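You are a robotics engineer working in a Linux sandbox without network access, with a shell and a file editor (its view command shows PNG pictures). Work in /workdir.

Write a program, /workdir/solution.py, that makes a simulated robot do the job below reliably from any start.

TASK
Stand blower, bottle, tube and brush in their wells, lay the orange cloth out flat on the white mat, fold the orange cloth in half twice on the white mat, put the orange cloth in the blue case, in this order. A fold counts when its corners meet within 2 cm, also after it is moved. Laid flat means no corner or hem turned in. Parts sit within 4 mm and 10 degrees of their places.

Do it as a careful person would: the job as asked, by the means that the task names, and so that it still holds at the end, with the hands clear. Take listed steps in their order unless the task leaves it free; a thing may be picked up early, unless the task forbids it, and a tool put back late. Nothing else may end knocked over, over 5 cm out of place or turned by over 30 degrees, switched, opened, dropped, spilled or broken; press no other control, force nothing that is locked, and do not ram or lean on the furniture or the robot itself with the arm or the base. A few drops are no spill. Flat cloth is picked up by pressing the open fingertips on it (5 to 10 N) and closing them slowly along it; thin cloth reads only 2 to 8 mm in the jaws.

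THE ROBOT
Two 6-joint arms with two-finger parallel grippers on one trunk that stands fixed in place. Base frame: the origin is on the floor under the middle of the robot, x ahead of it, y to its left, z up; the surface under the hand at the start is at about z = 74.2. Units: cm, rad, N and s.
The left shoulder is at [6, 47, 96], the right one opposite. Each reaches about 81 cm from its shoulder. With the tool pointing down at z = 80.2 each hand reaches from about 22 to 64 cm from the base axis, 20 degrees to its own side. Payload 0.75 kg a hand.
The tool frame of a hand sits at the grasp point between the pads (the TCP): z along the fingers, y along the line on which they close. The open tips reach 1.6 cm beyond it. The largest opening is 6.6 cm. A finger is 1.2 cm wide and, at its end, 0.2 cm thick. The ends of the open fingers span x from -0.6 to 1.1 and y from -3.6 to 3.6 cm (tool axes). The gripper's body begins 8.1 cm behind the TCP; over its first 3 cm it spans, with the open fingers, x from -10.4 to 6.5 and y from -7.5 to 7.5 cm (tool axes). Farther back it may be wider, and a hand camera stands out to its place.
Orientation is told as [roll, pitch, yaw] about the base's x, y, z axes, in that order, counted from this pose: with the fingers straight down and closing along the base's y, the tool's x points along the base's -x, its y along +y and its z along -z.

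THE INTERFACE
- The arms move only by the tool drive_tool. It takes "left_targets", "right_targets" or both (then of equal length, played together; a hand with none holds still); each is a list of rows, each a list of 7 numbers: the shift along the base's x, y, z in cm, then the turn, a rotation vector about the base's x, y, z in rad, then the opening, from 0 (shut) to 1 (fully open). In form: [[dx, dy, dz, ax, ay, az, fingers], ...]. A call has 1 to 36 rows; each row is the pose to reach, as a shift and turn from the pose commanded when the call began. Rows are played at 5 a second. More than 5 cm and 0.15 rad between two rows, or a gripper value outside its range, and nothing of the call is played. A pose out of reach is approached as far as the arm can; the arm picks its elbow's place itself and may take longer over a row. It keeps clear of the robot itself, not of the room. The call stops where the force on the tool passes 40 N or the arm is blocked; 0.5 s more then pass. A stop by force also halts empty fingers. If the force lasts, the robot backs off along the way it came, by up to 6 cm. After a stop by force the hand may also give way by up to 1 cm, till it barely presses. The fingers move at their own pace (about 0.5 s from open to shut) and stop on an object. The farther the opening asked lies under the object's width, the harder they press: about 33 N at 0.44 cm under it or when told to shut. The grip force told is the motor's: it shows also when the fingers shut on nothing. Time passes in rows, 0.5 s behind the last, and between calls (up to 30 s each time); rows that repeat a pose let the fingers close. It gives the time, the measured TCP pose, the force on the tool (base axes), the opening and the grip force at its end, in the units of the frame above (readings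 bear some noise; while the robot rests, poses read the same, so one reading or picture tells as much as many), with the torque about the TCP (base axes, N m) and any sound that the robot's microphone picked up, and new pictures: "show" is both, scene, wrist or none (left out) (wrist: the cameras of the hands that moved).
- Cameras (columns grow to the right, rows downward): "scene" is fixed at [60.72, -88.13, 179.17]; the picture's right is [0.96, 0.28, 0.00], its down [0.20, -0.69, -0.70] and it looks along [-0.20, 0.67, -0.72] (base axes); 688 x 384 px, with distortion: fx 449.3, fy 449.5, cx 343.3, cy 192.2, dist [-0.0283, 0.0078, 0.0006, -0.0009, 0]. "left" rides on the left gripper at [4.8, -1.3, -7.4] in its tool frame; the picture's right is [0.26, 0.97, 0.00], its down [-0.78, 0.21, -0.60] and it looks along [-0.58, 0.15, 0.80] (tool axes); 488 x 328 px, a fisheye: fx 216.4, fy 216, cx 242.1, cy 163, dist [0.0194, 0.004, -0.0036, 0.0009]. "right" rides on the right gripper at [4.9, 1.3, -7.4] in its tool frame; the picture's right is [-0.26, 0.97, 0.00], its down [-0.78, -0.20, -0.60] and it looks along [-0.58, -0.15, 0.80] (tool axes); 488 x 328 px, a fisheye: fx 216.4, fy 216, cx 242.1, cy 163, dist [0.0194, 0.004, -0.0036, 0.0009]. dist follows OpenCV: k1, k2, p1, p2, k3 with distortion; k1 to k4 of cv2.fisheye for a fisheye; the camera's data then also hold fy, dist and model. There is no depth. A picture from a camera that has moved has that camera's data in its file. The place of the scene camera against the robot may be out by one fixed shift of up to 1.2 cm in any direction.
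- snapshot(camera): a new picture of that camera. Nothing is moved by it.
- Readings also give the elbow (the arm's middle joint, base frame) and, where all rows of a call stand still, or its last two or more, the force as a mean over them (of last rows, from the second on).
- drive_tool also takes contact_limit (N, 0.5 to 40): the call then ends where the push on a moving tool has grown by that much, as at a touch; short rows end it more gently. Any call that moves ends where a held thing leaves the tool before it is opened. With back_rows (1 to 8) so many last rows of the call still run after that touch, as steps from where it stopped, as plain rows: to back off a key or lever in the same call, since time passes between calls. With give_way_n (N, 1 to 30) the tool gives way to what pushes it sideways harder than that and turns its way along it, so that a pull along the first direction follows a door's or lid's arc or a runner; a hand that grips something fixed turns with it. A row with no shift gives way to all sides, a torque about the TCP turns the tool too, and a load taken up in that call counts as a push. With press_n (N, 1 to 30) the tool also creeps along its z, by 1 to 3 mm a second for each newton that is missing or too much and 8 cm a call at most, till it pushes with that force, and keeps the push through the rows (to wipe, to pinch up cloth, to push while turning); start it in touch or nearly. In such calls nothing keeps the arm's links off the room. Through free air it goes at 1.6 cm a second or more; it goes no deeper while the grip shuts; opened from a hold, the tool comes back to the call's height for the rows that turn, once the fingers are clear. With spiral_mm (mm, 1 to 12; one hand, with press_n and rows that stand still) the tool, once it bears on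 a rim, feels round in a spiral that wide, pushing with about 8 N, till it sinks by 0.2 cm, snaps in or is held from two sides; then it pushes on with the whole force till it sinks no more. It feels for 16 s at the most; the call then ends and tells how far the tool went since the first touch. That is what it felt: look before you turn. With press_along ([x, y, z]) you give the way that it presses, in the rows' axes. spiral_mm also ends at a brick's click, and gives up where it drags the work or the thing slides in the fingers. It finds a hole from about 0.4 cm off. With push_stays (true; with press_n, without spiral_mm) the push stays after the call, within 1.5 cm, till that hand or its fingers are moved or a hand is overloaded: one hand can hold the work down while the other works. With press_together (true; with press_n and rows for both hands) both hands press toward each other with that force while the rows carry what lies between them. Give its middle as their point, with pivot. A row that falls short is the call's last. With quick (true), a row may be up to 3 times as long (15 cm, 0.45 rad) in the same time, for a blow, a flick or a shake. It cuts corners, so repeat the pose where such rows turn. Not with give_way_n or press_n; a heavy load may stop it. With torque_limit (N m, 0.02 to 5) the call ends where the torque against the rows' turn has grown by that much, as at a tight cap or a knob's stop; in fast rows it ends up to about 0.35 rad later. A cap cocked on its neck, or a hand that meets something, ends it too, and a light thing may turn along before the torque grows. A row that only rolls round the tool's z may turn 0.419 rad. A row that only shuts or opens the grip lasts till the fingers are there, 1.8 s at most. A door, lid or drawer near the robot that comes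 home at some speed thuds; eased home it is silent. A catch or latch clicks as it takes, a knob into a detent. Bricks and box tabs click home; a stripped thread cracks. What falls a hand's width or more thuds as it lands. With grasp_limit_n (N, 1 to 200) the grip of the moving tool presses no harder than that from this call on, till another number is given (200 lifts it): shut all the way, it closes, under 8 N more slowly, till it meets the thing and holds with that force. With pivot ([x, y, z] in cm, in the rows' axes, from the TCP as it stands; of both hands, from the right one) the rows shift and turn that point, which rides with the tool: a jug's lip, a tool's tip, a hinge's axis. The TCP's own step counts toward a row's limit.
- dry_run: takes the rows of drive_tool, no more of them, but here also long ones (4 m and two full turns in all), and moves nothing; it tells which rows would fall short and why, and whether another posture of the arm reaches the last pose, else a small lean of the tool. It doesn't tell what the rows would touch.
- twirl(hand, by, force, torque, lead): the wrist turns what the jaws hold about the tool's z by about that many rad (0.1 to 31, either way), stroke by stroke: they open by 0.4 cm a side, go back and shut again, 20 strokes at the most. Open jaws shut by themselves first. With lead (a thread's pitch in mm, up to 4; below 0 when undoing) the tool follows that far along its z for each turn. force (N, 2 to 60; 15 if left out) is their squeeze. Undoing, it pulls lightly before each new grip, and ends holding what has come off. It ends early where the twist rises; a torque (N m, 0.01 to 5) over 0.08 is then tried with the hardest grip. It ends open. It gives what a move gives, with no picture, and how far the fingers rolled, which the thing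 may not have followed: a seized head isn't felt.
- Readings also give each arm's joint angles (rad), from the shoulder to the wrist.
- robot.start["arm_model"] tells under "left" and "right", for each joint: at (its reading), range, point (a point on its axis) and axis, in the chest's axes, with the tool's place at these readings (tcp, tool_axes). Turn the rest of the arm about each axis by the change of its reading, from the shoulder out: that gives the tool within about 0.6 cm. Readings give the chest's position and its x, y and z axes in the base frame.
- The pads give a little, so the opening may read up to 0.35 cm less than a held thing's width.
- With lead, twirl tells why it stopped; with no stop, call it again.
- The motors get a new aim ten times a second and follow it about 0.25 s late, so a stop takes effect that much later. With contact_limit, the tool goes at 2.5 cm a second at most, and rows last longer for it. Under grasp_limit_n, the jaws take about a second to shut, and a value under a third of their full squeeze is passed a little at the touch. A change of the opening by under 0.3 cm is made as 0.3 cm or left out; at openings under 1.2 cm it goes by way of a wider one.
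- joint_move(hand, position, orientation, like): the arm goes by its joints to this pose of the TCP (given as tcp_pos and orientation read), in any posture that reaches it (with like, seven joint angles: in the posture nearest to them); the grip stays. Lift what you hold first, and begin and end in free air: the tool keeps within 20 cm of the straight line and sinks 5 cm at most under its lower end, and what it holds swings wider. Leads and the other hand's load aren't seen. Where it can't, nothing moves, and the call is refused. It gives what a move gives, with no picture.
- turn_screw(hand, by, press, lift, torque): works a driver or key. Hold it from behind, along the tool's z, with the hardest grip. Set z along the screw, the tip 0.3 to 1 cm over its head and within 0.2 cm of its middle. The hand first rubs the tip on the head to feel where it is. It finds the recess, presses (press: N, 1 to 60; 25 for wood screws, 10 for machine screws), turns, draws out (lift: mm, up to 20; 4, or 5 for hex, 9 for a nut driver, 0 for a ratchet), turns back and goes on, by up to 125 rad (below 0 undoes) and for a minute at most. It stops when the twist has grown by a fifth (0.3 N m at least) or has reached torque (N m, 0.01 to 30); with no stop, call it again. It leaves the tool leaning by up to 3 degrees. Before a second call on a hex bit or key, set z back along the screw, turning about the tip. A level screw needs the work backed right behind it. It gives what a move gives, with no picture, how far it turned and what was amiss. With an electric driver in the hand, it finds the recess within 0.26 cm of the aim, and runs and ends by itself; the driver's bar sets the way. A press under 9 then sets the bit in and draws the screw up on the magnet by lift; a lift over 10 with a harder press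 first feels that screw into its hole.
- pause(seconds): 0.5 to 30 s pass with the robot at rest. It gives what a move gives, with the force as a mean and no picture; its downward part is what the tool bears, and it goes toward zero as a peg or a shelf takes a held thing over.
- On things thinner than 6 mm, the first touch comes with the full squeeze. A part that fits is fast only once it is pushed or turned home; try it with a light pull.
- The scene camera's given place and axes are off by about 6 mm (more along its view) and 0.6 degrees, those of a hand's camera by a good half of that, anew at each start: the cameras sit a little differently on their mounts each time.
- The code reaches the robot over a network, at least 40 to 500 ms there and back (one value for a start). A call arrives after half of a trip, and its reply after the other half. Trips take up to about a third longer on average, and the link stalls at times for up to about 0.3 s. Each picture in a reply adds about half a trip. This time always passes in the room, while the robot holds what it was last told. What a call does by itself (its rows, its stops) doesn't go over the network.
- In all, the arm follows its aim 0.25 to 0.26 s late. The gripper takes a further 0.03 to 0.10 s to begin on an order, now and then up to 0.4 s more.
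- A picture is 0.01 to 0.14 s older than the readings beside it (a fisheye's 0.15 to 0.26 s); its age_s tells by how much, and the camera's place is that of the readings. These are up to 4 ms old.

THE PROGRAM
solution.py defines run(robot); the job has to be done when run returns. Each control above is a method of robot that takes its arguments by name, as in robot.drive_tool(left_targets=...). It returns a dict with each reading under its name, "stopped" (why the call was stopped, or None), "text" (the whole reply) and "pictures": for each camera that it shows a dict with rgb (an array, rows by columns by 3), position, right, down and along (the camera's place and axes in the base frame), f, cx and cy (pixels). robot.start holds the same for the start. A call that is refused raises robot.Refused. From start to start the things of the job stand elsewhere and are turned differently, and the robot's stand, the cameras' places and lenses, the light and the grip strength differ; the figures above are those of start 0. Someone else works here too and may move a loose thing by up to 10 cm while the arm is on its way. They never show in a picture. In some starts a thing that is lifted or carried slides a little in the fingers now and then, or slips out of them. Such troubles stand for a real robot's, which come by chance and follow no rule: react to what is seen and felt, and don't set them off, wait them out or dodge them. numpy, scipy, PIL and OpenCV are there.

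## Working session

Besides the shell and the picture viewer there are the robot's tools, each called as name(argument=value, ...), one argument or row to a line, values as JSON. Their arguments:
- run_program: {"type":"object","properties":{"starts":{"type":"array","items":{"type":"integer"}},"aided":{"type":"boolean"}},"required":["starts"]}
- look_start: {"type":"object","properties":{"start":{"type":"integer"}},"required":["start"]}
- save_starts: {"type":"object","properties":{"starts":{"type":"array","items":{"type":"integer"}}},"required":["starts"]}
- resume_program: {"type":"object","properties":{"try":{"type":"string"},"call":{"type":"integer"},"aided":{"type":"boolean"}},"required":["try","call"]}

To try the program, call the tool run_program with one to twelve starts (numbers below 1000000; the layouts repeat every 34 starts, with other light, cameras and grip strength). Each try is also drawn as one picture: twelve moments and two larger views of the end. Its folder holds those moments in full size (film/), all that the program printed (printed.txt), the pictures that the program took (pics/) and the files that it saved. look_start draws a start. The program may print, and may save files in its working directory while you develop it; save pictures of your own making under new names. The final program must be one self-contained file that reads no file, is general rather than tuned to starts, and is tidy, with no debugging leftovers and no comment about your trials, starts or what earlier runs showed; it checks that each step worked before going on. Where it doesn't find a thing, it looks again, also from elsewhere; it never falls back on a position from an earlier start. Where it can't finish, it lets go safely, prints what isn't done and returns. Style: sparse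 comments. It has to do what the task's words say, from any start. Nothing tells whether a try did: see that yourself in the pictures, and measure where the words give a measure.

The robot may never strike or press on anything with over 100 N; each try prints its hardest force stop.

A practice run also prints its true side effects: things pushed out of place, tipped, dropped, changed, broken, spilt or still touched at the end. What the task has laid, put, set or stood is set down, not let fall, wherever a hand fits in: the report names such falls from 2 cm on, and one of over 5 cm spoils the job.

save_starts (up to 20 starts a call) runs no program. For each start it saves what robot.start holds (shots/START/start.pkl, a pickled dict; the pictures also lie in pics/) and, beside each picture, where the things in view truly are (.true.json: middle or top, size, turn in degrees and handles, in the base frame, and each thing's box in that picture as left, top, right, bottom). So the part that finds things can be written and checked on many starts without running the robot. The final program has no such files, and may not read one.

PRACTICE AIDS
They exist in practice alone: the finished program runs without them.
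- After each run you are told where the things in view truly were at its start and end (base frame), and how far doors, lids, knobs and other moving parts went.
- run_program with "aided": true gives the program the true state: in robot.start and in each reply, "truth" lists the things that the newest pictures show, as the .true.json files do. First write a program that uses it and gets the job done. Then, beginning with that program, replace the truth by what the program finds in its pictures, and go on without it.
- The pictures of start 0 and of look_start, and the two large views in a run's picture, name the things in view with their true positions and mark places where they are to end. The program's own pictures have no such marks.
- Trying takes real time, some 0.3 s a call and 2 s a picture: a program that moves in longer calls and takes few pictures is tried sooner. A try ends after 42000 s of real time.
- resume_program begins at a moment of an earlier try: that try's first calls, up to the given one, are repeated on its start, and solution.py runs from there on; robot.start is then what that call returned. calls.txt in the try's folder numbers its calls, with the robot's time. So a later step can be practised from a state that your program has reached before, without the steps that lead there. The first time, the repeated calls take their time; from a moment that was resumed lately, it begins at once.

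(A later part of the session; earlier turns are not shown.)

```bash
cd /workdir; ls runs/284_start200 | head -20; grep -l "cannot reach" runs/28*/*.txt | head; grep -h -B3 -A8 "cannot reach" runs/284*/log.txt | cut -c1-220 | head -80
```

```text
calls.txt
film
film.png
log.txt
middle565.pkl
middle566.pkl
middle840.pkl
middle841.pkl
middle901.pkl
middle902.pkl
note00.pkl
note01.pkl
note02.pkl
note03.pkl
note04.pkl
note05.pkl
note06.pkl
note07.pkl
note08.pkl
note09.pkl
runs/284_start202/log.txt
runs/284_start208/log.txt
  down [ 0.08 -0.19  0.1  74.68  5.6 ]
  closing None [(0.6, 13.2)]
  pinched mid [37.76  8.66] 0:(-4.2 4.5 0.1) 1:(4.3 -2.0 0.3) 2:(-0.9 -4.7 0.1) 3:(0.8 2.3 2.2) pairs [10.7   5.86  7.5   5.85  9.77  5.86] [(0.6, 13.3)] top 79.8
LOST OutOfReach('the left hand cannot reach [40. -6. 77.]') quick") else 1)
                  ~~~~~~~~^^^^^^^^^^^^^^^^^^^^^^^^^^^^^^^^^^^^^^^^^^^^^^^^^^^^^^^^^^^^^^^^^^^^^^^^^^^^^^^^
  File "solution.py", line 560, in rows
    raise OutOfReach(f"the {self.name} hand cannot reach {np.round(p)}")
<run_path>.OutOfReach: the left hand cannot reach [40. -6. 77.]

SEEN 23 1541.1 area 243 True (0.31, 78.2) 0:0.23 1:0.00 2:0.05 3:0.33*2 4:0.82
   shape 0 [10.91 19.91 13.57 20.99] [1.05 1.87 1.46 2.07] 1.34 CALL [726]
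   true mid [33.94  8.48] 0:(1.6 -5.2 1.1) 1:(-2.3 3.0 0.4) 2:(-0.9 9.3 0.1) 3:(1.5 -7.0 2.9) pairs [ 9.11  6.56 16.81  2.55 14.85 10.99] [] top 78.2
STEP spread_once
drape 4 1 [-12.91   5.43] 0.12 2.24
  down [ 0.16 -0.06  0.22 74.54  9.7 ]
  closing None [(0.24, 14.4)]
  pinched mid [34.51  8.58] 0:(1.3 -5.1 1.2) 1:(-1.3 2.8 0.1) 2:(-1.0 9.4 0.1) 3:(1.2 -7.3 2.8) pairs [ 8.39  6.61 17.06  2.72 14.72 10.75] [(0.27, 14.3)] top 78.1
LOST OutOfReach('the left hand cannot reach [40. -6. 77.]') quick") else 1)
                  ~~~~~~~~^^^^^^^^^^^^^^^^^^^^^^^^^^^^^^^^^^^^^^^^^^^^^^^^^^^^^^^^^^^^^^^^^^^^^^^^^^^^^^^^
  File "solution.py", line 560, in rows
    raise OutOfReach(f"the {self.name} hand cannot reach {np.round(p)}")
<run_path>.OutOfReach: the left hand cannot reach [40. -6. 77.]

SEEN 24 1593.9 area 291 True (0.37, 78.0) 0:0.01 1:0.78 2:0.49 3:0.00*0 4:0.80
   shape 0 [13.84 26.74 13.74 21.84] [2.56 2.8  1.42 1.09] 2.03 CALL [746]
   true mid [36.76 10.73] 0:(1.1 11.6 0.2) 1:(2.4 -10.4 0.3) 2:(-0.4 -12.2 0.1) 3:(-3.1 11.0 2.5) pairs [22.04  3.33 23.48  4.83 23.85 22.2 ] [] top 78.0
STEP spread_once
lay 2 1 0.57 False [0, 0] -0.32 1.0 0
  down [ 0.26  0.05 -0.33 74.72  6.9 ] [-0.    0.03  0.01 74.53  8.6 ]
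  closing None [(0.45, 12.6), (0.63, 15.5)]
--
  down [ 0.04 -0.39 -0.54 74.66 10.8 ]
  closing None [(0.59, 4.5)]
  pinched mid [36.02 12.65] 0:(-0.0 2.1 0.7) 1:(1.4 -0.6 0.7) 2:(-0.4 -2.6 0.9) 3:(-0.9 1.2 0.5) pairs [3.04 2.7  3.95 1.22 4.72 2.99] [(0.3, 16.8)] top 77.5
LOST OutOfReach('the left hand cannot reach [39. -6. 77.]') quick") else 1)
                  ~~~~~~~~^^^^^^^^^^^^^^^^^^^^^^^^^^^^^^^^^^^^^^^^^^^^^^^^^^^^^^^^^^^^^^^^^^^^^^^^^^^^^^^^
  File "solution.py", line 560, in rows
    raise OutOfReach(f"the {self.name} hand cannot reach {np.round(p)}")
<run_path>.OutOfReach: the left hand cannot reach [39. -6. 77.]

SEEN 35 1682.3 area 259 True (0.33, 79.0) 0:0.03 1:0.03 2:0.04 3:0.39*1 4:0.50*0
   shape 0 [15.8  21.74 13.11 16.43] [1.45 2.72 1.59 1.14] 1.74 CALL [947]
   true mid [38.77 10.47] 0:(-3.3 6.3 0.1) 1:(4.2 1.5 0.1) 2:(6.1 -8.0 0.7) 3:(-7.1 0.1 0.3) pairs [ 8.9   9.71 15.49  7.27 17.12 11.39] [] top 79.0
STEP spread_once
drape 4 1 [-6.64  7.51] -0.87 3.14
  down [ 0.18 -0.27  0.23 74.39  9.5 ]
  closing None [(0.24, 27.9)]
  pinched mid [40.09  9.7 ] 0:(-1.3 3.9 0.1) 1:(3.1 2.0 0.1) 2:(4.9 -7.4 0.7) 3:(-6.7 1.5 0.3) pairs [ 4.79  9.59 14.63  5.91 12.9   9.81] [(0.27, 16.7)] top 78.9
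LOST OutOfReach('the left hand cannot reach [39. -7. 77.]') quick") else 1)
                  ~~~~~~~~^^^^^^^^^^^^^^^^^^^^^^^^^^^^^^^^^^^^^^^^^^^^^^^^^^^^^^^^^^^^^^^^^^^^^^^^^^^^^^^^
  File "solution.py", line 560, in rows
    raise OutOfReach(f"the {self.name} hand cannot reach {np.round(p)}")
<run_path>.OutOfReach: the left hand cannot reach [39. -7. 77.]

SEEN 36 1727.0 area 290 True (0.37, 78.5) 0:0.00 1:0.21*0 2:0.03 3:0.52 4:0.05 5:0.07
   shape 0 [14.18 22.75 12.74 29.39] [2.44 2.66 1.66 1.69] 2.11 CALL [965]
   true mid [35.92  6.07] 0:(2.0 -15.2 0.1) 1:(-4.3 5.5 0.1) 2:(-1.4 15.5 0.1) 3:(3.8 -5.9 0.2) pairs [21.64 10.41 22.02  9.47 30.89 13.98] [] top 78.5
STEP spread_once
lay 3 1 0.11 False [0, 0] -0.09 1.0 0
  down [-0.01 -0.    0.12 74.43  8.7 ] [ 0.24  0.2  -0.14 74.5   7.7 ]
  closing None [(1.03, 15.5), (0.46, 14.7)]
```

```bash
cd /workdir; grep -h "^drape" runs/284*/log.txt | head -60 | awk '{print}' | tr '\n' ';'; echo; cat > t54.py <<'E'
from lib import *
np.set_printoptions(precision=2,suppress=True,linewidth=220)
c=restore(Job,None,'runs/284_start202/packed'); a=c.left
end = next((p for y in np.arange(-11, 10) if norm(((p := c.mat.point(-6, y)) - a.shoulder)[:2]) < 66))
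print(end, a.limits)
for cl in np.arange(-3.1,3.2,0.3):
    pose=a.hand(end+0.6*UP,cl); q=a.inverse(*pose,slack=True)
    print('%.1f'%cl,'%.2f'%c.twist(a,end,cl),a.reaches(pose),q, np.arccos(-pose[1][2,2]))
E
./build.sh full.py; python3 t54.py
```

```text
drape 3 0 [-6.22 47.95] 1.76 -2.49;drape 0 0 [-0.96 -8.97] 0.08 0.67;drape 0 0 [-12.52  -4.58] -0.9 1.71;drape 4 0 [-7.33 45.53] 1.6 -2.43;drape 4 0 [-11.01  48.29] -2.44 -3.0;drape 2 0 [5.21 3.68] -3.04 -2.53;drape 4 0 [-6.87  7.01] -0.5 2.91;drape 4 1 [-12.91   5.43] 0.12 2.24;drape 3 0 [-9.54 47.31] 1.37 -2.51;drape 6 0 [-10.77  47.82] -2.0 -3.56;drape 0 0 [-3.98 -6.02] 1.78 0.6;drape 4 0 [-11.49  -3.1 ] 0.89 1.54;drape 2 0 [-5.21 44.04] -2.9 -2.62;drape 5 1 [-10.08  47.67] -0.66 2.91;drape 5 0 [-12.55  49.31] -0.35 2.73;drape 3 0 [4.33 8.77] -1.42 3.83;drape 0 0 [-6.36 -3.48] 0.07 0.67;drape 3 0 [2.47 7.42] -1.54 3.87;drape 0 0 [-7.79 -1.24] 1.76 0.62;drape 3 1 [-3.57  8.13] -0.74 3.17;drape 2 0 [0.11 9.49] -3.0 -2.55;drape 3 0 [-11.92  41.61] -2.1 -3.36;drape 4 0 [-8.13 43.19] -2.54 -3.0;drape 0 0 [-4.07 -5.89] -0.44 1.28;drape 0 0 [-7.01 -9.47] 2.41 -0.07;drape 4 1 [-6.64  7.51] -0.87 3.14;drape 4 0 [-12.35  -6.24] -0.75 1.53;drape 5 0 [-7.7  49.98] -2.0 -3.4;drape 2 1 [10.47 11.22] -1.43 3.93;drape 5 0 [ 9.77 28.23] -2.47 -3.02;drape 3 0 [-6.28 41.44] 1.43 -2.2;drape 3 0 [-6.83  6.67] -1.44 2.22;drape 1 0 [6.8  7.61] -2.92 -2.52;drape 4 0 [-11.88  44.68] -0.28 2.62;
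[38.16 -4.67 74.2 ] [[-3.05  3.05]
 [-1.82  1.22]
 [ 0.03  3.11]
 [-3.05  3.05]
 [-1.83  2.2 ]
 [-3.05  3.05]]
-3.1 2.63 True [1.   1.05 0.85 0.04 1.12 2.64] 0.15678391959798973
-2.8 2.93 True [1.   1.05 0.85 0.04 1.12 2.95] 0.15678391959798973
-2.5 -3.06 False [ 1.    1.05  0.85  0.04  1.12 -2.97] 0.15678391959798973
-2.2 -2.76 True [ 1.    1.05  0.85  0.04  1.12 -2.72] 0.15678391959798973
-1.9 -2.46 True [ 1.    1.05  0.85  0.04  1.12 -2.42] 0.15678391959798973
-1.6 -2.16 True [ 1.    1.06  0.84  0.04  1.13 -2.12] 0.15678391959798973
-1.3 -1.86 True [ 1.    1.06  0.83  0.04  1.13 -1.82] 0.15678391959798973
-1.0 -1.56 True [ 1.    1.06  0.83  0.04  1.13 -1.53] 0.15678391959798973
-0.7 -1.26 True [ 1.    1.07  0.82  0.04  1.14 -1.23] 0.15678391959798973
-0.4 -0.96 True [ 1.    1.07  0.81  0.04  1.14 -0.93] 0.15678391959798973
-0.1 -0.66 True [ 1.    1.07  0.8   0.04  1.15 -0.63] 0.15678391959798973
0.2 -0.36 True [ 1.    1.08  0.8   0.04  1.15 -0.33] 0.15678391959798973
0.5 -0.06 True [ 1.    1.08  0.79  0.04  1.15 -0.03] 0.15678391959798973
0.8 0.24 True [1.   1.08 0.79 0.04 1.15 0.27] 0.15678391959798973
1.1 0.54 True [1.   1.08 0.8  0.04 1.15 0.57] 0.15678391959798973
1.4 0.84 True [1.   1.07 0.8  0.04 1.15 0.87] 0.15678391959798973
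1.7 1.14 True [1.   1.07 0.81 0.04 1.14 1.17] 0.15678391959798973
2.0 1.44 True [1.   1.07 0.82 0.04 1.14 1.47] 0.15678391959798973
2.3 1.74 True [0.99 1.06 0.83 0.04 1.13 1.76] 0.15678391959798973
2.6 2.04 True [1.   1.06 0.83 0.04 1.13 2.06] 0.15678391959798973
2.9 2.34 True [1.   1.06 0.84 0.04 1.13 2.36] 0.15678391959798973
3.2 2.64 True [1.   1.05 0.85 0.04 1.12 2.66] 0.15678391959798973
```

```bash
cd /workdir; cat > p1.py <<'E'
from ed import *
sub('b_survey','(50, 0.0, 100, -0.3, 0.0)','(46, 0.0, 98, -0.25, 0.0)')
sub('b_survey','(52, 0.1, 97, -0.2, -0.5)','(48, 0.1, 97, -0.2, -0.5)')
sub('g_fold','- 3.15 * way','- 3.5 * way')
sub('e_outline','(12.8, 16.1)','(12.8, 15.9)')
sub('g_fold','return abs(ahead - behind) < 2.3','return abs(ahead - behind - 0.3) < 1.4')
sub('g_fold','return rise > 0.8 + 0.25 * self.creased + 0.1 * self.refolds','return rise > 0.95 + 0.4 * self.creased + 0.05 * self.refolds')
sub('f_cloth','[:2]) < 66), self','[:2]) < 64.5), self')
sub('f_cloth','''# how high a corner of the flat cloth may seem to stand, and how far it may fall short
CURL, BLUNT = 0.55, 0.75
''','''# how high a corner of the flat cloth may seem to stand, and how far it may fall short
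CURL, BLUNT = 0.55, 0.75
# corners that stay higher than this would get tucked in by the first fold
STANDING = 1.0, 1.0, 0.7, 1.0
''')
sub('h_job','''            if on_mat and outline.area > 795 and self.strokes[5] < 3 - (dent > 1.2) and self.has_curls(outline):
                return self.uncurl, 0
            if on_mat and outline.is_folded(0):
                return self.first_fold, 1
''','''            if on_mat and outline.area > 795:
                if self.has_curls(outline) and self.strokes[5] < 3 - (dent > 1.2):
                    return self.uncurl, 0
                if outline.is_folded(0) and np.all(self.rises < STANDING):
                    return self.first_fold, 1
''')
E
python3 p1.py; cat steps.py; python3 steps.py 284 | cut -c1-400
```

```text
import sys,glob,re
for d in sorted(sum([glob.glob(f'runs/{a}*') for a in sys.argv[1:]],[])):
    out=[];last=''
    for l in open(d+'/log.txt'):
        if l.startswith('SEEN') and 'area' in l:
            m=re.match(r'SEEN (\d+) \S+ area (\d+) \w+ (?:\(([\d.]+))?',l); last=f"{m[1]}:{m[2]}"+(f"/{m[3][1:]}" if m[3] else '')
        elif l.startswith('STEP'): out.append(last+{'spread_once':'S','smooth':'m','first_fold':' F1','crease':' Cr','second_fold':' F2','stow':' ST'}.get(l.split()[1],' '+l.split()[1]))
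        elif l.startswith('LOST') and out: out[-1]+='!'+re.sub(r'.*(slipped|not come|reach|where it|stayed).*',r'\1',l.strip())[:8]
        elif re.match(r'  (FOLDED|STOWED)',l): out[-1]+='='+(re.search(r'max ([\d.]+)',l) or '??')[1]
        elif l.startswith(('STOP','DONE','FAILED')) and 'sank' not in l: out.append('['+l.strip()[:40]+']')
    print(d[5:],' '.join(out))
284_start200 0:205/.25S 1:386/.49S 2:575/.69S 3:651/.77S 4:656/.78S 5:812/.95m 6:821/.95m 7:819/.95S 8:785/.92m 9:808/.94m 10:835/.98 uncurl 11:832/.97 uncurl 12:837/.98 uncurl 13:837/.98 F1 14:420/.49 Cr 15:423/.5 slide 16:423/.51 F2=2.0 17:218/.26 slide 18:217/.26 iron_stack 19:219/.26 unfold 20:194/.25S 21:312/.39S 22:471/.57S 23:750/.87S 24:824/.95m 25:840/.97m 26:838/.98m 27:835/.97 F1 28:402
284_start201 0:164/.19S 1:295/.36S 2:295/.37S 3:471/.57S 4:817/.96m 5:823/.97m 6:830/.99 F1 7:403/.51 Cr 8:407/.5 slide 9:411/.51 F2=1.8 10:214/.26 slide 11:213/.26 ST=1.4 [DONE 1190.1 [678]]
284_start202 0:181/.2S 1:401/.49S 2:555/.65S 3:555/.66S 4:823/.96m 5:832/.98m 6:831/.98m 7:832/.98 F1 8:412/.51 Cr 9:422/.51 slide 10:418/.51 F2=2.6 11:216/.26 slide 12:217/.26 iron_stack 13:216/.27 unfold 14:456/.55S!not come 15:459/.56S 16:539/.65S 17:569/.68S 18:661/.78S 19:709/.84S 20:595/.71S 21:692/.81S [STOP 700 stopped in row 3 (right hand): ]!slipped 22:133/.19S!reach 23:243/.31S!reach 24
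284_start203 0:167/.2S 1:382/.46S 2:352/.44S 3:783/.92m 4:792/.92m 5:797/.92m 6:817/.95m 7:815/.95 square_up 8:833/.96 uncurl 9:825/.96m 10:828/.97m 11:826/.96 square_up 12:842/.97 uncurl 13:839/.97 uncurl 14:836/.96 F1 15:413/.51 Cr 16:420/.49 slide 17:417/.5 F2=3.0 18:214/.26 slide 19:215/.26 ST=1.2 [DONE 1172.1 [721]]
284_start204 0:188/.22S 1:469/.56S 2:830/.96m 3:822/.97 square_up 4:853/.97m 5:846/.0 uncurl 6:844/.99 uncurl 7:854/.99 F1 8:416/.51 Cr 9:427/.52 slide 10:426/.5 F2=2.6 11:224/.27S 12:153/.2S 13:381/.46S 14:416/.49S 15:369/.45S 16:475/.57S 17:746/.87S 18:810/.94m!where it 19:809/.94m 20:826/.96m 21:830/.97 uncurl 22:816/.95m 23:833/.97 F1 24:408/.5 Cr 25:419/.51 slide 26:424/.51 F2=1.4 27:221/.27 
284_start205 0:217/.26S 1:272/.34S 2:820/.96m 3:827/.97m 4:835/.97m 5:854/.99 uncurl 6:837/.98m 7:846/.98 F1 8:422/.51 Cr 9:429/.51 slide 10:427/.5 F2=0.9 11:215/.26 slide 12:215/.26 ST=0.9 [DONE 982.8 [541]]
284_start206 0:197/.24S!not come 1:223/.27S 2:392/.49S 3:775/.92 square_up 4:834/.97m 5:838/.98m 6:826/.98m 7:828/.97 F1 8:405/.5 Cr 9:424/.51 slide 10:422/.5 F2=3.5 11:228/.27S 12:374/.46S 13:717/.85S 14:825/.96m 15:844/.99 F1 16:423/.52 Cr 17:429/.5 slide 18:425/.5 F2=1.9 19:222/.27S!not come 20:218/.27S 21:357/.43S 22:323/.41S 23:336/.42S 24:297/.37S 25:717/.84S 26:732/.87S 27:775/.91m 28:785/.
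284_start207 0:207/.24S 1:403/.48S 2:453/.53S 3:663/.78S 4:805/.94m 5:821/.96m 6:835/.98m 7:839/.97 F1 8:413/.51 Cr 9:425/.5 slide 10:422/.51 F2=1.8 11:215/.25 slide 12:218/.26 iron_stack 13:217/.26 ST=1.4 [DONE 1143.4 [628]]
284_start208 0:180/.22S 1:440/.54S 2:499/.6S 3:793/.93m 4:798/.93m 5:832/.97m 6:819/.97 square_up 7:828/.98m 8:839/.99 F1 [STOP 415 stopped in row 5 (right hand): ] 9:399/.49 Cr 10:398/.49 slide 11:395/.49S 12:814/.97m 13:835/.98m 14:838/.99m 15:828/.98 F1 16:411/.5 Cr 17:416/.51 slide 18:409/.5S 19:368/.46S 20:428/.51S 21:686/.82S 22:819/.96m 23:822/.96m 24:842/.98 uncurl 25:836/.98 uncurl 26:837
284_start209 0:168/.21S 1:279/.35S 2:284/.33S 3:245/.31S 4:275/.34S 5:253/.3S 6:348/.43S 7:598/.71S 8:798/.95m 9:821/.96m 10:829/.98m 11:825/.98m 12:821/.96 uncurl 13:826/.97 square_up 14:836/.99m 15:848/.99 F1 16:419/.49 Cr 17:424/.5 slide 18:419/.49 F2=1.6 19:217/.27 slide 20:217/.27 iron_stack 21:218/.27 ST=1.4 [DONE 1232.9 [725]]
284_start210 0:172/.21S 1:277/.35S 2:353/.44S 3:398/.48S 4:376/.46S 5:554/.66S 6:685/.81S!not come 7:697/.83S 8:721/.84S 9:778/.9m 10:780/.91m 11:794/.92m 12:844/.98 uncurl 13:828/.97 F1 14:414/.5 Cr 15:421/.51 slide 16:426/.51 F2=14.8 17:214/.26 slide 18:217/.27S 19:324/.4S!not come 20:365/.45S 21:265/.35S [STOP 736 stopped in row 3 (left hand): t] [STOP 737 stopped in row 5 (left hand): t] 22:71
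284_start211 0:180/.2S 1:335/.42S 2:374/.46S 3:799/.93m 4:819/.96m 5:830/.97m 6:840/.98 F1 7:405/.5 Cr 8:419/.49 slide 9:420/.5 F2=1.9 10:213/.26 slide 11:213/.26 ST=1.7 [DONE 1312.9 [713]]
```

```bash
cd /workdir; cat > p1.py <<'E'
from ed import *
sub('h_job','''        if folds == 1 and outline.is_folded(1):
            if not self.creased:
                return self.crease, 1
''','''        dent = outline.dents()[0].max()
        if folds == 1 and not self.creased and 380 < outline.area < 470 and dent < 2.5:
            return self.crease, 1
        if folds == 1 and outline.is_folded(1):
''')
sub('h_job','''            return self.second_fold, 2
        dent = outline.dents()[0].max()
''','''            return self.second_fold, 2
''')
sub('h_job','ROUNDS = 100','ROUNDS = 150')
sub('full.py','ROUNDS=56','ROUNDS=64')
E
python3 p1.py; ./build.sh; grep -n "V\.\|log(\|tell(\|near(self\|dump(\|note(" solution.py; wc solution.py; ./build.sh full.py
```

```text
110:    return np.concatenate([(rgb - level) / (3 * level + 12), 0.08 * np.log(np.clip(level, 32, 130))], -1)
197:            brighter = np.log(inner.mean(-1) / outer.mean(-1)) * np.where(colours == BLACK, -1, 1)[:, None]
852:            score = np.exp(np.log(scores).mean(0))
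2247:    def corner_near(self, arm, point, outward, within):
  2490  15815 129225 solution.py
```

run_program(
  starts=[212,213,214,215,216,217,218,219,220,221,222,223],
  aided=true,
)

```text
start 212: the program ran to its end; ended at 1102 s after 663 calls; force stops 0; side effects: none; picture: runs/285_start212/film.png
truly, at the start (base frame, cm): black air blower middle [67.6, 28.7, 79.4], turned 131.0 degrees; white spray bottle middle [64.6, 47.8, 79.1], turned -101.0 degrees; yellow swab tube middle [46.2, 27.8, 78.2], turned -69.0 degrees; red keyboard brush middle [51.1, 28.2, 78.6], turned -107.0 degrees; orange cloth middle [33.9, 39.8, 76.3], its own corners [[30.4, 37.3, 74.1], [38.2, 29.8, 74.1], [37.1, 31.6, 80.7], [34.5, 53.1, 74.3]], 24% lying open; white mat top [48.5, 1.0, 74.2], turned -90.0 degrees; blue case top [42.0, -32.5, 74.4], turned -90.0 degrees; blue case middle [45.2, -32.5, 75.5], turned -90.0 degrees
truly, at the end (base frame, cm): black air blower middle [56.5, -24.5, 79.8], turned 137.0 degrees; white spray bottle middle [56.7, -30.6, 79.5], turned -166.0 degrees; yellow swab tube middle [56.8, -36.3, 78.6], turned -113.0 degrees; red keyboard brush middle [56.7, -41.1, 79.0], turned -126.0 degrees; orange cloth middle [42.7, -32.6, 74.8], its own corners [[36.8, -25.1, 74.5], [36.6, -24.9, 74.7], [36.5, -24.4, 74.8], [36.8, -24.8, 75.0]], 26% lying open; white mat top [48.5, 1.0, 74.2], turned -90.0 degrees; blue case top [42.0, -32.5, 74.4], turned -90.0 degrees; blue case middle [45.3, -32.5, 75.5], turned -90.0 degrees
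CHECKPOINT packed t 588.5

start 213: the program ran to its end; ended at 2780 s after 1565 calls; force stops 0; side effects: none; picture: runs/285_start213/film.png
truly, at the start (base frame, cm): black air blower middle [73.4, 34.9, 79.4], turned -119.0 degrees; white spray bottle middle [65.8, 33.4, 79.1], turned -158.0 degrees; yellow swab tube middle [54.4, 34.3, 78.2], turned 53.0 degrees; red keyboard brush middle [60.9, 26.7, 78.6], turned -108.0 degrees; orange cloth middle [39.5, 37.3, 75.9], its own corners [[36.7, 34.4, 74.1], [45.0, 31.1, 74.1], [37.3, 32.0, 74.7], [36.1, 50.3, 74.2]], 21% lying open; white mat top [53.5, 1.0, 74.2], turned -90.0 degrees; blue case top [47.0, -32.5, 74.4], turned -90.0 degrees; blue case middle [50.3, -32.5, 75.5], turned -90.0 degrees
truly, at the end (base frame, cm): black air blower middle [61.7, -24.6, 79.8], turned 167.0 degrees; white spray bottle middle [61.6, -30.7, 79.5], turned 176.0 degrees; yellow swab tube middle [61.5, -36.2, 78.6], turned 5.0 degrees; red keyboard brush middle [61.7, -41.2, 79.0], turned -127.0 degrees; orange cloth middle [55.8, 9.1, 74.5], its own corners [[44.6, 25.7, 74.1], [41.6, -2.3, 75.6], [60.8, -6.4, 74.8], [64.4, 19.8, 74.5]], 81% lying open; white mat top [53.5, 1.0, 74.2], turned -90.0 degrees; blue case top [47.0, -32.5, 74.4], turned -90.0 degrees; blue case middle [50.2, -32.5, 75.5], turned -90.0 degrees
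CHECKPOINT packed t 472.7
FAILED the cloth does not come right

start 214: the program ran to its end; ended at 996 s after 606 calls; force stops 0; side effects: none; picture: runs/285_start214/film.png
truly, at the start (base frame, cm): black air blower middle [55.4, 32.6, 79.4], turned 137.0 degrees; white spray bottle middle [56.9, 50.2, 79.1], turned 174.0 degrees; yellow swab tube middle [59.0, 44.4, 78.2], turned -40.0 degrees; red keyboard brush middle [51.6, 25.9, 78.6], turned -113.0 degrees; orange cloth middle [39.0, 39.9, 76.7], its own corners [[35.0, 37.1, 74.1], [42.5, 32.9, 74.7], [34.0, 35.6, 77.4], [43.5, 51.6, 74.1]], 19% lying open; white mat top [48.5, 1.0, 74.2], turned -90.0 degrees; blue case top [42.0, -32.5, 74.4], turned -90.0 degrees; blue case middle [45.2, -32.5, 75.5], turned -90.0 degrees
truly, at the end (base frame, cm): black air blower middle [56.5, -24.7, 79.8], turned 120.0 degrees; white spray bottle middle [56.8, -31.2, 79.5], turned 130.0 degrees; yellow swab tube middle [56.9, -36.6, 78.6], turned -92.0 degrees; red keyboard brush middle [57.1, -41.6, 79.0], turned -134.0 degrees; orange cloth middle [42.1, -34.2, 75.0], its own corners [[35.4, -26.4, 75.3], [35.2, -27.6, 75.0], [35.4, -27.6, 74.8], [36.6, -26.3, 75.7]], 25% lying open; white mat top [48.5, 1.0, 74.2], turned -90.0 degrees; blue case top [42.2, -33.4, 74.4], turned -88.0 degrees; blue case middle [45.4, -33.2, 75.5], turned -88.0 degrees
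CHECKPOINT packed t 431.2

start 215: the program ran to its end; ended at 1076 s after 594 calls; force stops 0; side effects: none; picture: runs/285_start215/film.png
truly, at the start (base frame, cm): black air blower middle [50.8, 37.4, 79.4], turned 82.0 degrees; white spray bottle middle [41.2, 37.7, 79.1], turned -117.0 degrees; yellow swab tube middle [63.8, 16.2, 78.2], turned 152.0 degrees; red keyboard brush middle [37.5, 31.1, 78.6], turned -117.0 degrees; orange cloth middle [25.6, 38.3, 76.0], its own corners [[20.0, 36.7, 74.2], [24.9, 27.9, 74.1], [21.6, 40.1, 76.6], [26.2, 51.6, 74.1]], 22% lying open; white mat top [38.5, 6.0, 74.2], turned -90.0 degrees; blue case top [32.0, -27.5, 74.4], turned -90.0 degrees; blue case middle [35.2, -27.5, 75.5], turned -90.0 degrees
truly, at the end (base frame, cm): black air blower middle [46.7, -19.6, 79.8], turned 5.0 degrees; white spray bottle middle [46.5, -25.8, 79.5], turned 154.0 degrees; yellow swab tube middle [46.5, -31.3, 78.6], turned 79.0 degrees; red keyboard brush middle [46.5, -36.2, 79.0], turned -143.0 degrees; orange cloth middle [32.1, -27.8, 74.8], its own corners [[25.0, -20.5, 74.6], [26.1, -19.9, 74.7], [26.5, -20.2, 74.5], [25.3, -20.5, 75.4]], 27% lying open; white mat top [38.5, 6.0, 74.2], turned -90.0 degrees; blue case top [32.0, -27.5, 74.4], turned -90.0 degrees; blue case middle [35.2, -27.5, 75.5], turned -90.0 degrees; silver upright middle [28.5, -75.0, 77.0], turned -90.0 degrees
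CHECKPOINT packed t 442.3

start 216: the program ran to its end; ended at 1006 s after 543 calls; force stops 0; side effects: none; picture: runs/285_start216/film.png
truly, at the start (base frame, cm): black air blower middle [51.0, 37.3, 79.4], turned 84.0 degrees; white spray bottle middle [63.0, 37.8, 79.1], turned 96.0 degrees; yellow swab tube middle [53.8, 46.7, 78.2], turned -18.0 degrees; red keyboard brush middle [41.1, 28.7, 78.6], turned -120.0 degrees; orange cloth middle [24.0, 31.9, 75.9], its own corners [[18.1, 32.1, 74.1], [23.7, 24.7, 74.1], [26.0, 23.4, 75.8], [28.8, 46.3, 74.1]], 26% lying open; white mat top [38.5, 1.0, 74.2], turned -90.0 degrees; blue case top [32.0, -32.5, 74.4], turned -90.0 degrees; blue case middle [35.2, -32.5, 75.5], turned -90.0 degrees
truly, at the end (base frame, cm): black air blower middle [46.8, -24.5, 79.8], turned 7.0 degrees; white spray bottle middle [46.8, -30.6, 79.5], turned 2.0 degrees; yellow swab tube middle [46.7, -36.2, 78.6], turned -73.0 degrees; red keyboard brush middle [46.6, -41.2, 79.0], turned -144.0 degrees; orange cloth middle [32.4, -32.5, 74.8], its own corners [[26.1, -25.2, 75.0], [26.6, -25.0, 74.5], [26.1, -24.6, 74.7], [26.3, -24.7, 74.8]], 26% lying open; white mat top [38.5, 1.0, 74.2], turned -90.0 degrees; blue case top [32.1, -32.5, 74.4], turned -90.0 degrees; blue case middle [35.3, -32.5, 75.5], turned -90.0 degrees
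CHECKPOINT packed t 444.5

start 217: the program ran to its end; ended at 1143 s after 640 calls; force stops 0; side effects: none; picture: runs/285_start217/film.png
truly, at the start (base frame, cm): black air blower middle [54.8, 41.6, 79.4], turned -17.0 degrees; white spray bottle middle [64.8, 50.8, 79.1], turned -159.0 degrees; yellow swab tube middle [63.3, 38.0, 78.2], turned -23.0 degrees; red keyboard brush middle [70.7, 20.0, 78.6], turned -93.0 degrees; orange cloth middle [35.5, 33.7, 76.4], its own corners [[31.5, 32.4, 74.1], [39.5, 26.9, 74.1], [30.8, 36.2, 74.3], [38.2, 47.8, 74.1]], 23% lying open; white mat top [48.5, 1.0, 74.2], turned -90.0 degrees; blue case top [42.0, -32.5, 74.4], turned -90.0 degrees; blue case middle [45.3, -32.5, 75.5], turned -90.0 degrees
truly, at the end (base frame, cm): black air blower middle [56.4, -24.5, 79.8], turned -111.0 degrees; white spray bottle middle [56.5, -30.8, 79.5], turned 134.0 degrees; yellow swab tube middle [56.6, -36.2, 78.6], turned -69.0 degrees; red keyboard brush middle [56.7, -41.2, 79.0], turned -113.0 degrees; orange cloth middle [42.6, -32.7, 74.8], its own corners [[36.7, -25.2, 74.7], [36.5, -25.0, 75.0], [36.9, -24.5, 75.0], [37.1, -24.8, 75.2]], 26% lying open; white mat top [48.5, 1.0, 74.2], turned -90.0 degrees; blue case top [42.0, -32.5, 74.4], turned -90.0 degrees; blue case middle [45.2, -32.5, 75.5], turned -90.0 degrees
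CHECKPOINT packed t 439.6

start 218: the program ran to its end; ended at 1022 s after 598 calls; force stops 0; side effects: none; picture: runs/285_start218/film.png
truly, at the start (base frame, cm): black air blower middle [52.7, 48.4, 79.4], turned 100.0 degrees; white spray bottle middle [31.8, 22.9, 79.1], turned -48.0 degrees; yellow swab tube middle [51.3, 27.0, 78.2], turned -20.0 degrees; red keyboard brush middle [58.2, 24.8, 78.6], turned -71.0 degrees; orange cloth middle [29.7, 37.7, 76.0], its own corners [[25.0, 34.7, 74.1], [33.3, 29.9, 74.1], [26.1, 39.0, 77.5], [28.2, 50.4, 74.2]], 24% lying open; white mat top [43.5, 1.0, 74.2], turned -90.0 degrees; blue case top [37.0, -32.5, 74.4], turned -90.0 degrees; blue case middle [40.2, -32.5, 75.5], turned -90.0 degrees
truly, at the end (base frame, cm): black air blower middle [51.9, -24.5, 79.8], turned 2.0 degrees; white spray bottle middle [51.6, -30.6, 79.5], turned -75.0 degrees; yellow swab tube middle [51.8, -36.1, 78.6], turned -53.0 degrees; red keyboard brush middle [51.7, -41.2, 79.0], turned -88.0 degrees; orange cloth middle [37.6, -31.9, 74.8], its own corners [[31.6, -23.7, 74.6], [31.3, -24.4, 75.0], [31.3, -24.5, 75.2], [31.5, -24.4, 74.5]], 26% lying open; white mat top [43.5, 1.0, 74.2], turned -90.0 degrees; blue case top [37.1, -32.4, 74.4], turned -90.0 degrees; blue case middle [40.4, -32.4, 75.5], turned -90.0 degrees
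CHECKPOINT packed t 469.7

start 219: the program ran to its end; ended at 2735 s after 1321 calls; force stops 0; side effects: none; picture: runs/285_start219/film.png
truly, at the start (base frame, cm): black air blower middle [54.4, 32.4, 79.4], turned -127.0 degrees; white spray bottle middle [63.7, 28.6, 79.1], turned 93.0 degrees; yellow swab tube middle [45.8, 24.3, 78.2], turned 129.0 degrees; red keyboard brush middle [61.3, 23.3, 78.6], turned -95.0 degrees; orange cloth middle [38.5, 38.0, 75.9], its own corners [[34.2, 37.2, 74.1], [41.6, 31.3, 74.1], [33.8, 33.9, 76.7], [43.0, 50.0, 74.3]], 21% lying open; white mat top [48.5, 1.0, 74.2], turned -90.0 degrees; blue case top [42.0, -32.5, 74.4], turned -90.0 degrees
truly, at the end (base frame, cm): black air blower middle [56.5, -24.4, 79.8], turned 151.0 degrees; white spray bottle middle [56.6, -30.8, 79.5], turned 105.0 degrees; yellow swab tube middle [56.6, -36.3, 78.6], turned 100.0 degrees; red keyboard brush middle [56.7, -41.2, 79.0], turned -112.0 degrees; orange cloth middle [42.1, -32.6, 74.8], its own corners [[35.7, -24.7, 75.3], [35.8, -25.1, 75.1], [36.0, -25.1, 74.5], [35.7, -25.9, 76.1]], 26% lying open; white mat top [48.5, 1.0, 74.2], turned -90.0 degrees; blue case top [42.0, -32.5, 74.4], turned -90.0 degrees; blue case middle [45.2, -32.5, 75.5], turned -90.0 degrees
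CHECKPOINT packed t 487.5

start 220: the program ran to its end; ended at 1257 s after 739 calls; force stops 0; side effects: none; picture: runs/285_start220/film.png
truly, at the start (base frame, cm): black air blower middle [68.1, 41.8, 79.4], turned 32.0 degrees; white spray bottle middle [47.2, 24.6, 79.1], turned -91.0 degrees; yellow swab tube middle [60.5, 34.8, 78.2], turned 68.0 degrees; red keyboard brush middle [62.9, 22.9, 78.6], turned -90.0 degrees; orange cloth middle [38.5, 36.9, 76.1], its own corners [[34.4, 35.9, 74.1], [42.5, 30.0, 74.1], [33.9, 32.9, 74.5], [39.5, 51.5, 74.2]], 21% lying open; white mat top [48.5, 1.0, 74.2], turned -90.0 degrees; blue case top [42.0, -32.5, 74.4], turned -90.0 degrees; blue case middle [45.3, -32.5, 75.5], turned -90.0 degrees
truly, at the end (base frame, cm): black air blower middle [56.6, -24.5, 79.8], turned -23.0 degrees; white spray bottle middle [56.7, -30.8, 79.5], turned 58.0 degrees; yellow swab tube middle [56.6, -36.2, 78.6], turned 30.0 degrees; red keyboard brush middle [56.5, -41.1, 79.0], turned -102.0 degrees; orange cloth middle [42.8, -32.6, 74.8], its own corners [[36.5, -25.1, 74.6], [36.4, -24.9, 74.8], [36.5, -25.1, 75.5], [36.7, -25.2, 74.5]], 26% lying open; white mat top [48.5, 1.0, 74.2], turned -90.0 degrees; blue case top [42.0, -32.5, 74.4], turned -90.0 degrees; blue case middle [45.2, -32.5, 75.5], turned -90.0 degrees
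CHECKPOINT packed t 494.7

start 221: the program ran to its end; ended at 1080 s after 612 calls; force stops 1, the hardest at 95 N; side effects: none; picture: runs/285_start221/film.png
truly, at the start (base frame, cm): black air blower middle [49.4, 33.1, 79.4], turned 13.0 degrees; white spray bottle middle [62.5, 14.8, 79.1], turned -48.0 degrees; yellow swab tube middle [49.0, 44.5, 78.2], turned -55.0 degrees; red keyboard brush middle [42.9, 25.1, 78.6], turned -99.0 degrees; orange cloth middle [27.7, 30.7, 76.3], its own corners [[24.5, 28.3, 74.1], [31.5, 20.6, 74.1], [23.5, 26.3, 77.1], [29.4, 42.7, 74.1]], 20% lying open; white mat top [38.5, 1.0, 74.2], turned -90.0 degrees; blue case top [32.0, -32.5, 74.4], turned -90.0 degrees; blue case middle [35.2, -32.5, 75.5], turned -90.0 degrees
truly, at the end (base frame, cm): black air blower middle [46.9, -24.5, 79.8], turned -57.0 degrees; white spray bottle middle [46.7, -30.8, 79.5], turned -116.0 degrees; yellow swab tube middle [46.7, -36.3, 78.6], turned -108.0 degrees; red keyboard brush middle [46.7, -41.1, 79.0], turned -115.0 degrees; orange cloth middle [32.5, -33.0, 74.8], its own corners [[26.6, -25.4, 74.5], [26.3, -25.2, 74.6], [26.4, -25.1, 74.7], [26.5, -25.5, 75.7]], 26% lying open; white mat top [38.5, 1.0, 74.2], turned -90.0 degrees; blue case top [32.0, -32.5, 74.4], turned -90.0 degrees; blue case middle [35.3, -32.5, 75.5], turned -90.0 degrees
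CHECKPOINT packed t 411.8

start 222: the program ran to its end; ended at 1220 s after 689 calls; force stops 1, the hardest at 40 N; side effects: none; picture: runs/285_start222/film.png
truly, at the start (base frame, cm): black air blower middle [43.0, 38.0, 79.4], turned 105.0 degrees; white spray bottle middle [55.1, 36.8, 79.1], turned 38.0 degrees; yellow swab tube middle [45.3, 46.8, 78.2], turned 92.0 degrees; red keyboard brush middle [37.6, 35.6, 78.6], turned -68.0 degrees; orange cloth middle [25.6, 47.8, 76.0], its own corners [[22.5, 44.8, 74.1], [29.2, 38.8, 74.1], [20.9, 43.3, 77.3], [30.2, 59.4, 74.1]], 21% lying open; white mat top [38.5, 11.0, 74.2], turned -90.0 degrees; blue case top [32.0, -22.5, 74.4], turned -90.0 degrees; blue case middle [35.2, -22.5, 75.5], turned -90.0 degrees
truly, at the end (base frame, cm): black air blower middle [46.6, -14.5, 79.8], turned 38.0 degrees; white spray bottle middle [46.4, -20.8, 79.5], turned -26.0 degrees; yellow swab tube middle [46.5, -26.3, 78.6], turned 27.0 degrees; red keyboard brush middle [46.5, -31.3, 79.0], turned -89.0 degrees; orange cloth middle [32.7, -22.7, 74.8], its own corners [[26.7, -15.2, 74.5], [26.3, -15.2, 74.5], [26.7, -15.1, 75.1], [26.7, -15.2, 75.3]], 26% lying open; white mat top [38.5, 11.0, 74.2], turned -90.0 degrees; blue case top [32.0, -22.5, 74.4], turned -90.0 degrees; blue case middle [35.2, -22.5, 75.5], turned -90.0 degrees; silver upright middle [28.5, -70.0, 77.0], turned -90.0 degrees; black cross rail middle [41.0, -70.0, 79.1], turned 0.0 degrees
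CHECKPOINT packed t 397.7

start 223: the program ran to its end; ended at 1352 s after 693 calls; force stops 0; side effects: none; picture: runs/285_start223/film.png
truly, at the start (base frame, cm): black air blower middle [51.4, 39.2, 79.4], turned -174.0 degrees; white spray bottle middle [42.5, 44.8, 79.1], turned 87.0 degrees; yellow swab tube middle [43.1, 33.6, 78.2], turned -69.0 degrees; red keyboard brush middle [61.8, 29.5, 78.6], turned -78.0 degrees; orange cloth middle [31.5, 41.8, 76.1], its own corners [[27.1, 40.1, 74.1], [35.9, 37.2, 74.1], [32.4, 35.3, 82.7], [29.9, 56.0, 74.3]], 22% lying open; white mat top [43.5, 6.0, 74.2], turned -90.0 degrees; blue case top [37.0, -27.5, 74.4], turned -90.0 degrees; blue case middle [40.2, -27.5, 75.5], turned -90.0 degrees
truly, at the end (base frame, cm): black air blower middle [51.7, -19.5, 79.8], turned 102.0 degrees; white spray bottle middle [51.5, -25.6, 79.5], turned 17.0 degrees; yellow swab tube middle [51.6, -31.1, 78.6], turned -113.0 degrees; red keyboard brush middle [51.6, -36.1, 79.0], turned -108.0 degrees; orange cloth middle [37.4, -28.2, 74.9], its own corners [[31.1, -21.0, 74.9], [32.0, -21.8, 75.2], [30.5, -20.9, 74.8], [31.4, -21.6, 74.6]], 26% lying open; white mat top [43.5, 6.0, 74.2], turned -90.0 degrees; blue case top [37.0, -27.5, 74.4], turned -90.0 degrees; blue case middle [40.2, -27.5, 75.5], turned -90.0 degrees
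CHECKPOINT packed t 461.2
```

```bash
cd /workdir; python3 steps.py 285
```

```text
285_start212 0:209/.24S 1:302/.38S!not come 2:312/.39S 3:625/.73S 4:797/.95m 5:820/.95m 6:834/.99m 7:835/.97 F1 8:413/.5 Cr 9:424/.51 slide 10:421/.51 F2=1.1 11:216/.26 ST!stayed 12:216/.26 ST=0.8 [DONE 1101.8 [663]]
285_start213 0:175/.21S 1:351/.43S 2:375/.48S!not come 3:400/.48S 4:589/.71S!not come 5:581/.7S 6:682/.82S 7:788/.93 square_up 8:849/.0 uncurl 9:852/.99m 10:854/.99 uncurl 11:855/.99 uncurl 12:855/.99 F1 13:398/.49 Cr 14:395/.49S 15:811/.96m 16:844/.98 uncurl 17:837/.98m 18:842/.99m 19:845/.98 uncurl 20:840/.98 F1 21:393/.5 Cr 22:397/.5S 23:497/.62S 24:357/.45S 25:689/.82S 26:643/.77S 27:770/.91m 28:790/.93m 29:827/.96 square_up 30:841/.98 uncurl 31:839/.98 uncurl 32:824/.98 uncurl 33:826/.98S 34:777/.91m 35:788/.93m 36:825/.97m 37:823/.95 square_up 38:826/.96m 39:832/.98 uncurl 40:817/.96m 41:824/.97m 42:826/.97 uncurl 43:831/.97 uncurl 44:831/.97 F1 45:386/.48 Cr 46:387/.49S 47:825/.98m 48:848/.98 uncurl 49:816/.96m 50:811/.95m 51:821/.95m 52:817/.95 square_up 53:829/.97 uncurl 54:814/.95m 55:823/.97 turn_over 56:672/.79S 57:660/.77S 58:808/.95m 59:842/.98m 60:828/.97m 61:821/.96 uncurl 62:844/.97 uncurl 63:842/.97 turn_over [FAILED Traceback (most recent call last)]
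285_start214 [STOP 108 stopped in row 6 (left hand): t]!LOST the 0:158/.19S 1:283/.35S 2:401/.49S 3:785/.92m 4:812/.95m 5:824/.97m 6:831/.97 uncurl 7:826/.96m 8:829/.97 uncurl 9:832/.97 F1 10:411/.51 Cr 11:424/.5 slide 12:429/.49 F2=2.0 13:215/.26 slide 14:216/.26 ST=2.0 [DONE 995.7 [606]]
285_start215 0:183/.22S!not come 1:194/.24S!not come 2:195/.24S!reach 3:326/.4S 4:680/.8S 5:816/.94m 6:839/.96m 7:826/.96m 8:843/.97 F1 9:410/.5 Cr 10:423/.51 slide 11:421/.51 F2=1.6 12:217/.26 slide 13:216/.26 iron_stack 14:216/.27 ST=1.5 [DONE 1076.1 [594]]
285_start216 0:218/.26S 1:611/.72S 2:570/.67S 3:814/.96m 4:836/.97m 5:840/.98m 6:835/.98 uncurl 7:834/.97 F1 8:409/.51 Cr 9:419/.5 slide 10:422/.51 F2=2.6 11:214/.26 slide 12:215/.26 ST=0.7 [DONE 1005.6 [543]]
285_start217 0:188/.23S 1:371/.46S!not come 2:386/.48S 3:773/.9 square_up 4:807/.93m 5:819/.95m 6:826/.96m 7:819/.96 uncurl 8:825/.95 uncurl 9:818/.96m 10:828/.97 F1!LOST Los 11:789/.92m 12:809/.94m 13:828/.97m 14:841/.98 F1 15:419/.52 Cr 16:428/.51 slide 17:426/.52 F2=0.9 18:221/.27 slide 19:220/.26 ST=0.8 [DONE 1143.3 [640]]
285_start218 0:200/.24S 1:301/.37S 2:401/.49S 3:790/.92m 4:792/.92m 5:805/.94m 6:822/.95m 7:824/.95m 8:830/.97 square_up 9:845/.98 F1 10:416/.5 Cr 11:423/.52 slide 12:424/.5 F2=1.1 13:218/.26 slide 14:220/.27 ST=1.0 [DONE 1022.4 [598]]
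285_start219 0:172/.21S 1:268/.33S 2:399/.48S 3:753/.88S 4:753/.87S 5:798/.93m 6:789/.92 square_up 7:832/.96m 8:828/.97 uncurl 9:832/.97m 10:834/.96m 11:842/.98 uncurl 12:839/.98 uncurl 13:838/.97 F1 14:410/.51 Cr 15:420/.5 slide 16:425/.5 F2=2.6 17:213/.26 slide 18:215/.26 iron_stack 19:216/.26 unfold 20:316/.39S 21:589/.69S 22:822/.97m 23:820/.96m 24:826/.97 square_up 25:844/.98 uncurl 26:836/.97 uncurl 27:836/.97 uncurl 28:837/.97 F1 29:411/.5 Cr 30:418/.5 slide 31:421/.51 F2=2.3 32:217/.27 slide 33:218/.27 iron_stack 34:219/.27 unfold 35:482/.58S!not come 36:456/.54S 37:616/.72S 38:692/.81S 39:789/.92 square_up 40:824/.96m 41:854/.0 uncurl 42:843/.98m 43:848/.99 uncurl 44:850/.99 uncurl 45:848/.98 F1 46:420/.51 Cr 47:424/.51 slide 48:427/.5 F2=2.2 49:214/.26 slide 50:215/.27 iron_stack 51:216/.27 ST=1.8 [DONE 2735.1 [1321]]
285_start220 [STOP 130 stopped in row 5 (right hand): ]!LOST the 0:177/.21S 1:289/.36S 2:307/.37S 3:286/.33S 4:310/.38S 5:650/.77S 6:706/.83S 7:796/.93 square_up 8:839/.97m 9:852/.98 uncurl 10:841/.98m 11:860/.99 F1 12:412/.5 Cr 13:419/.51 slide 14:423/.51 F2=1.6 15:219/.26 slide 16:219/.26 iron_stack 17:216/.27 ST=1.0 [DONE 1256.9 [739]]
285_start221 0:177/.2S 1:378/.46S 2:510/.6S [STOP 312 stopped in row 16 (right hand):] 3:680/.8S 4:835/.96m 5:852/.0m 6:851/.98 uncurl 7:851/.99 F1 8:415/.51 Cr 9:424/.5 slide 10:428/.5 F2=1.7 11:219/.26 slide 12:218/.26 iron_stack 13:217/.26 ST!stayed 14:217/.26 ST=1.2 [DONE 1079.7 [612]]
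285_start222 0:179/.21S 1:301/.37S 2:334/.41S 3:416/.5S!not come 4:412/.5S 5:444/.53S [STOP 379 stopped in row 5 (right hand): ]!slipped 6:347/.42S 7:692/.81S 8:676/.77S 9:797/.93m 10:819/.95m 11:825/.96m 12:787/.93 square_up 13:844/.98 F1 14:407/.5 Cr 15:411/.5 slide 16:411/.52 F2=1.7 17:215/.26 slide 18:216/.27 iron_stack 19:214/.27 ST!stayed 20:215/.26 ST=0.9 [DONE 1219.7 [689]]
285_start223 0:188/.22S 1:327/.4S 2:569/.67S 3:606/.72S 4:649/.76S 5:760/.89 square_up 6:771/.9S 7:625/.74S 8:761/.89S 9:814/.94m 10:831/.97m 11:835/.98 square_up 12:848/.99 uncurl 13:851/.99 uncurl 14:855/.0 uncurl 15:851/.99 F1 16:421/.52 Cr 17:427/.52 slide 18:426/.51 F2=1.3 19:212/.25 slide 20:212/.26 ST=1.8 [DONE 1351.9 [693]]
```

```bash
cd /workdir; for s in 221 222 214; do echo == $s; grep -n "STOP" runs/285_start$s/log.txt | cut -c1-330; done
```

```text
== 221
133:STOP 312 stopped in row 16 (right hand): the force on the tool passed its limit at 95 N (the readings are from after the stop); the commanded pose is now the measured one
== 222
101:STOP 252 stopped in row 3 (right hand): it sank and bears again, or is held from two sides; the commanded pose is now the measured one
165:STOP 379 stopped in row 5 (right hand): the force on the tool passed its limit at 40 N (the readings are from after the stop); the commanded pose is now the measured one
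== 214
35:STOP 108 stopped in row 6 (left hand): the held thing left the tool; the commanded pose is now the measured one
```

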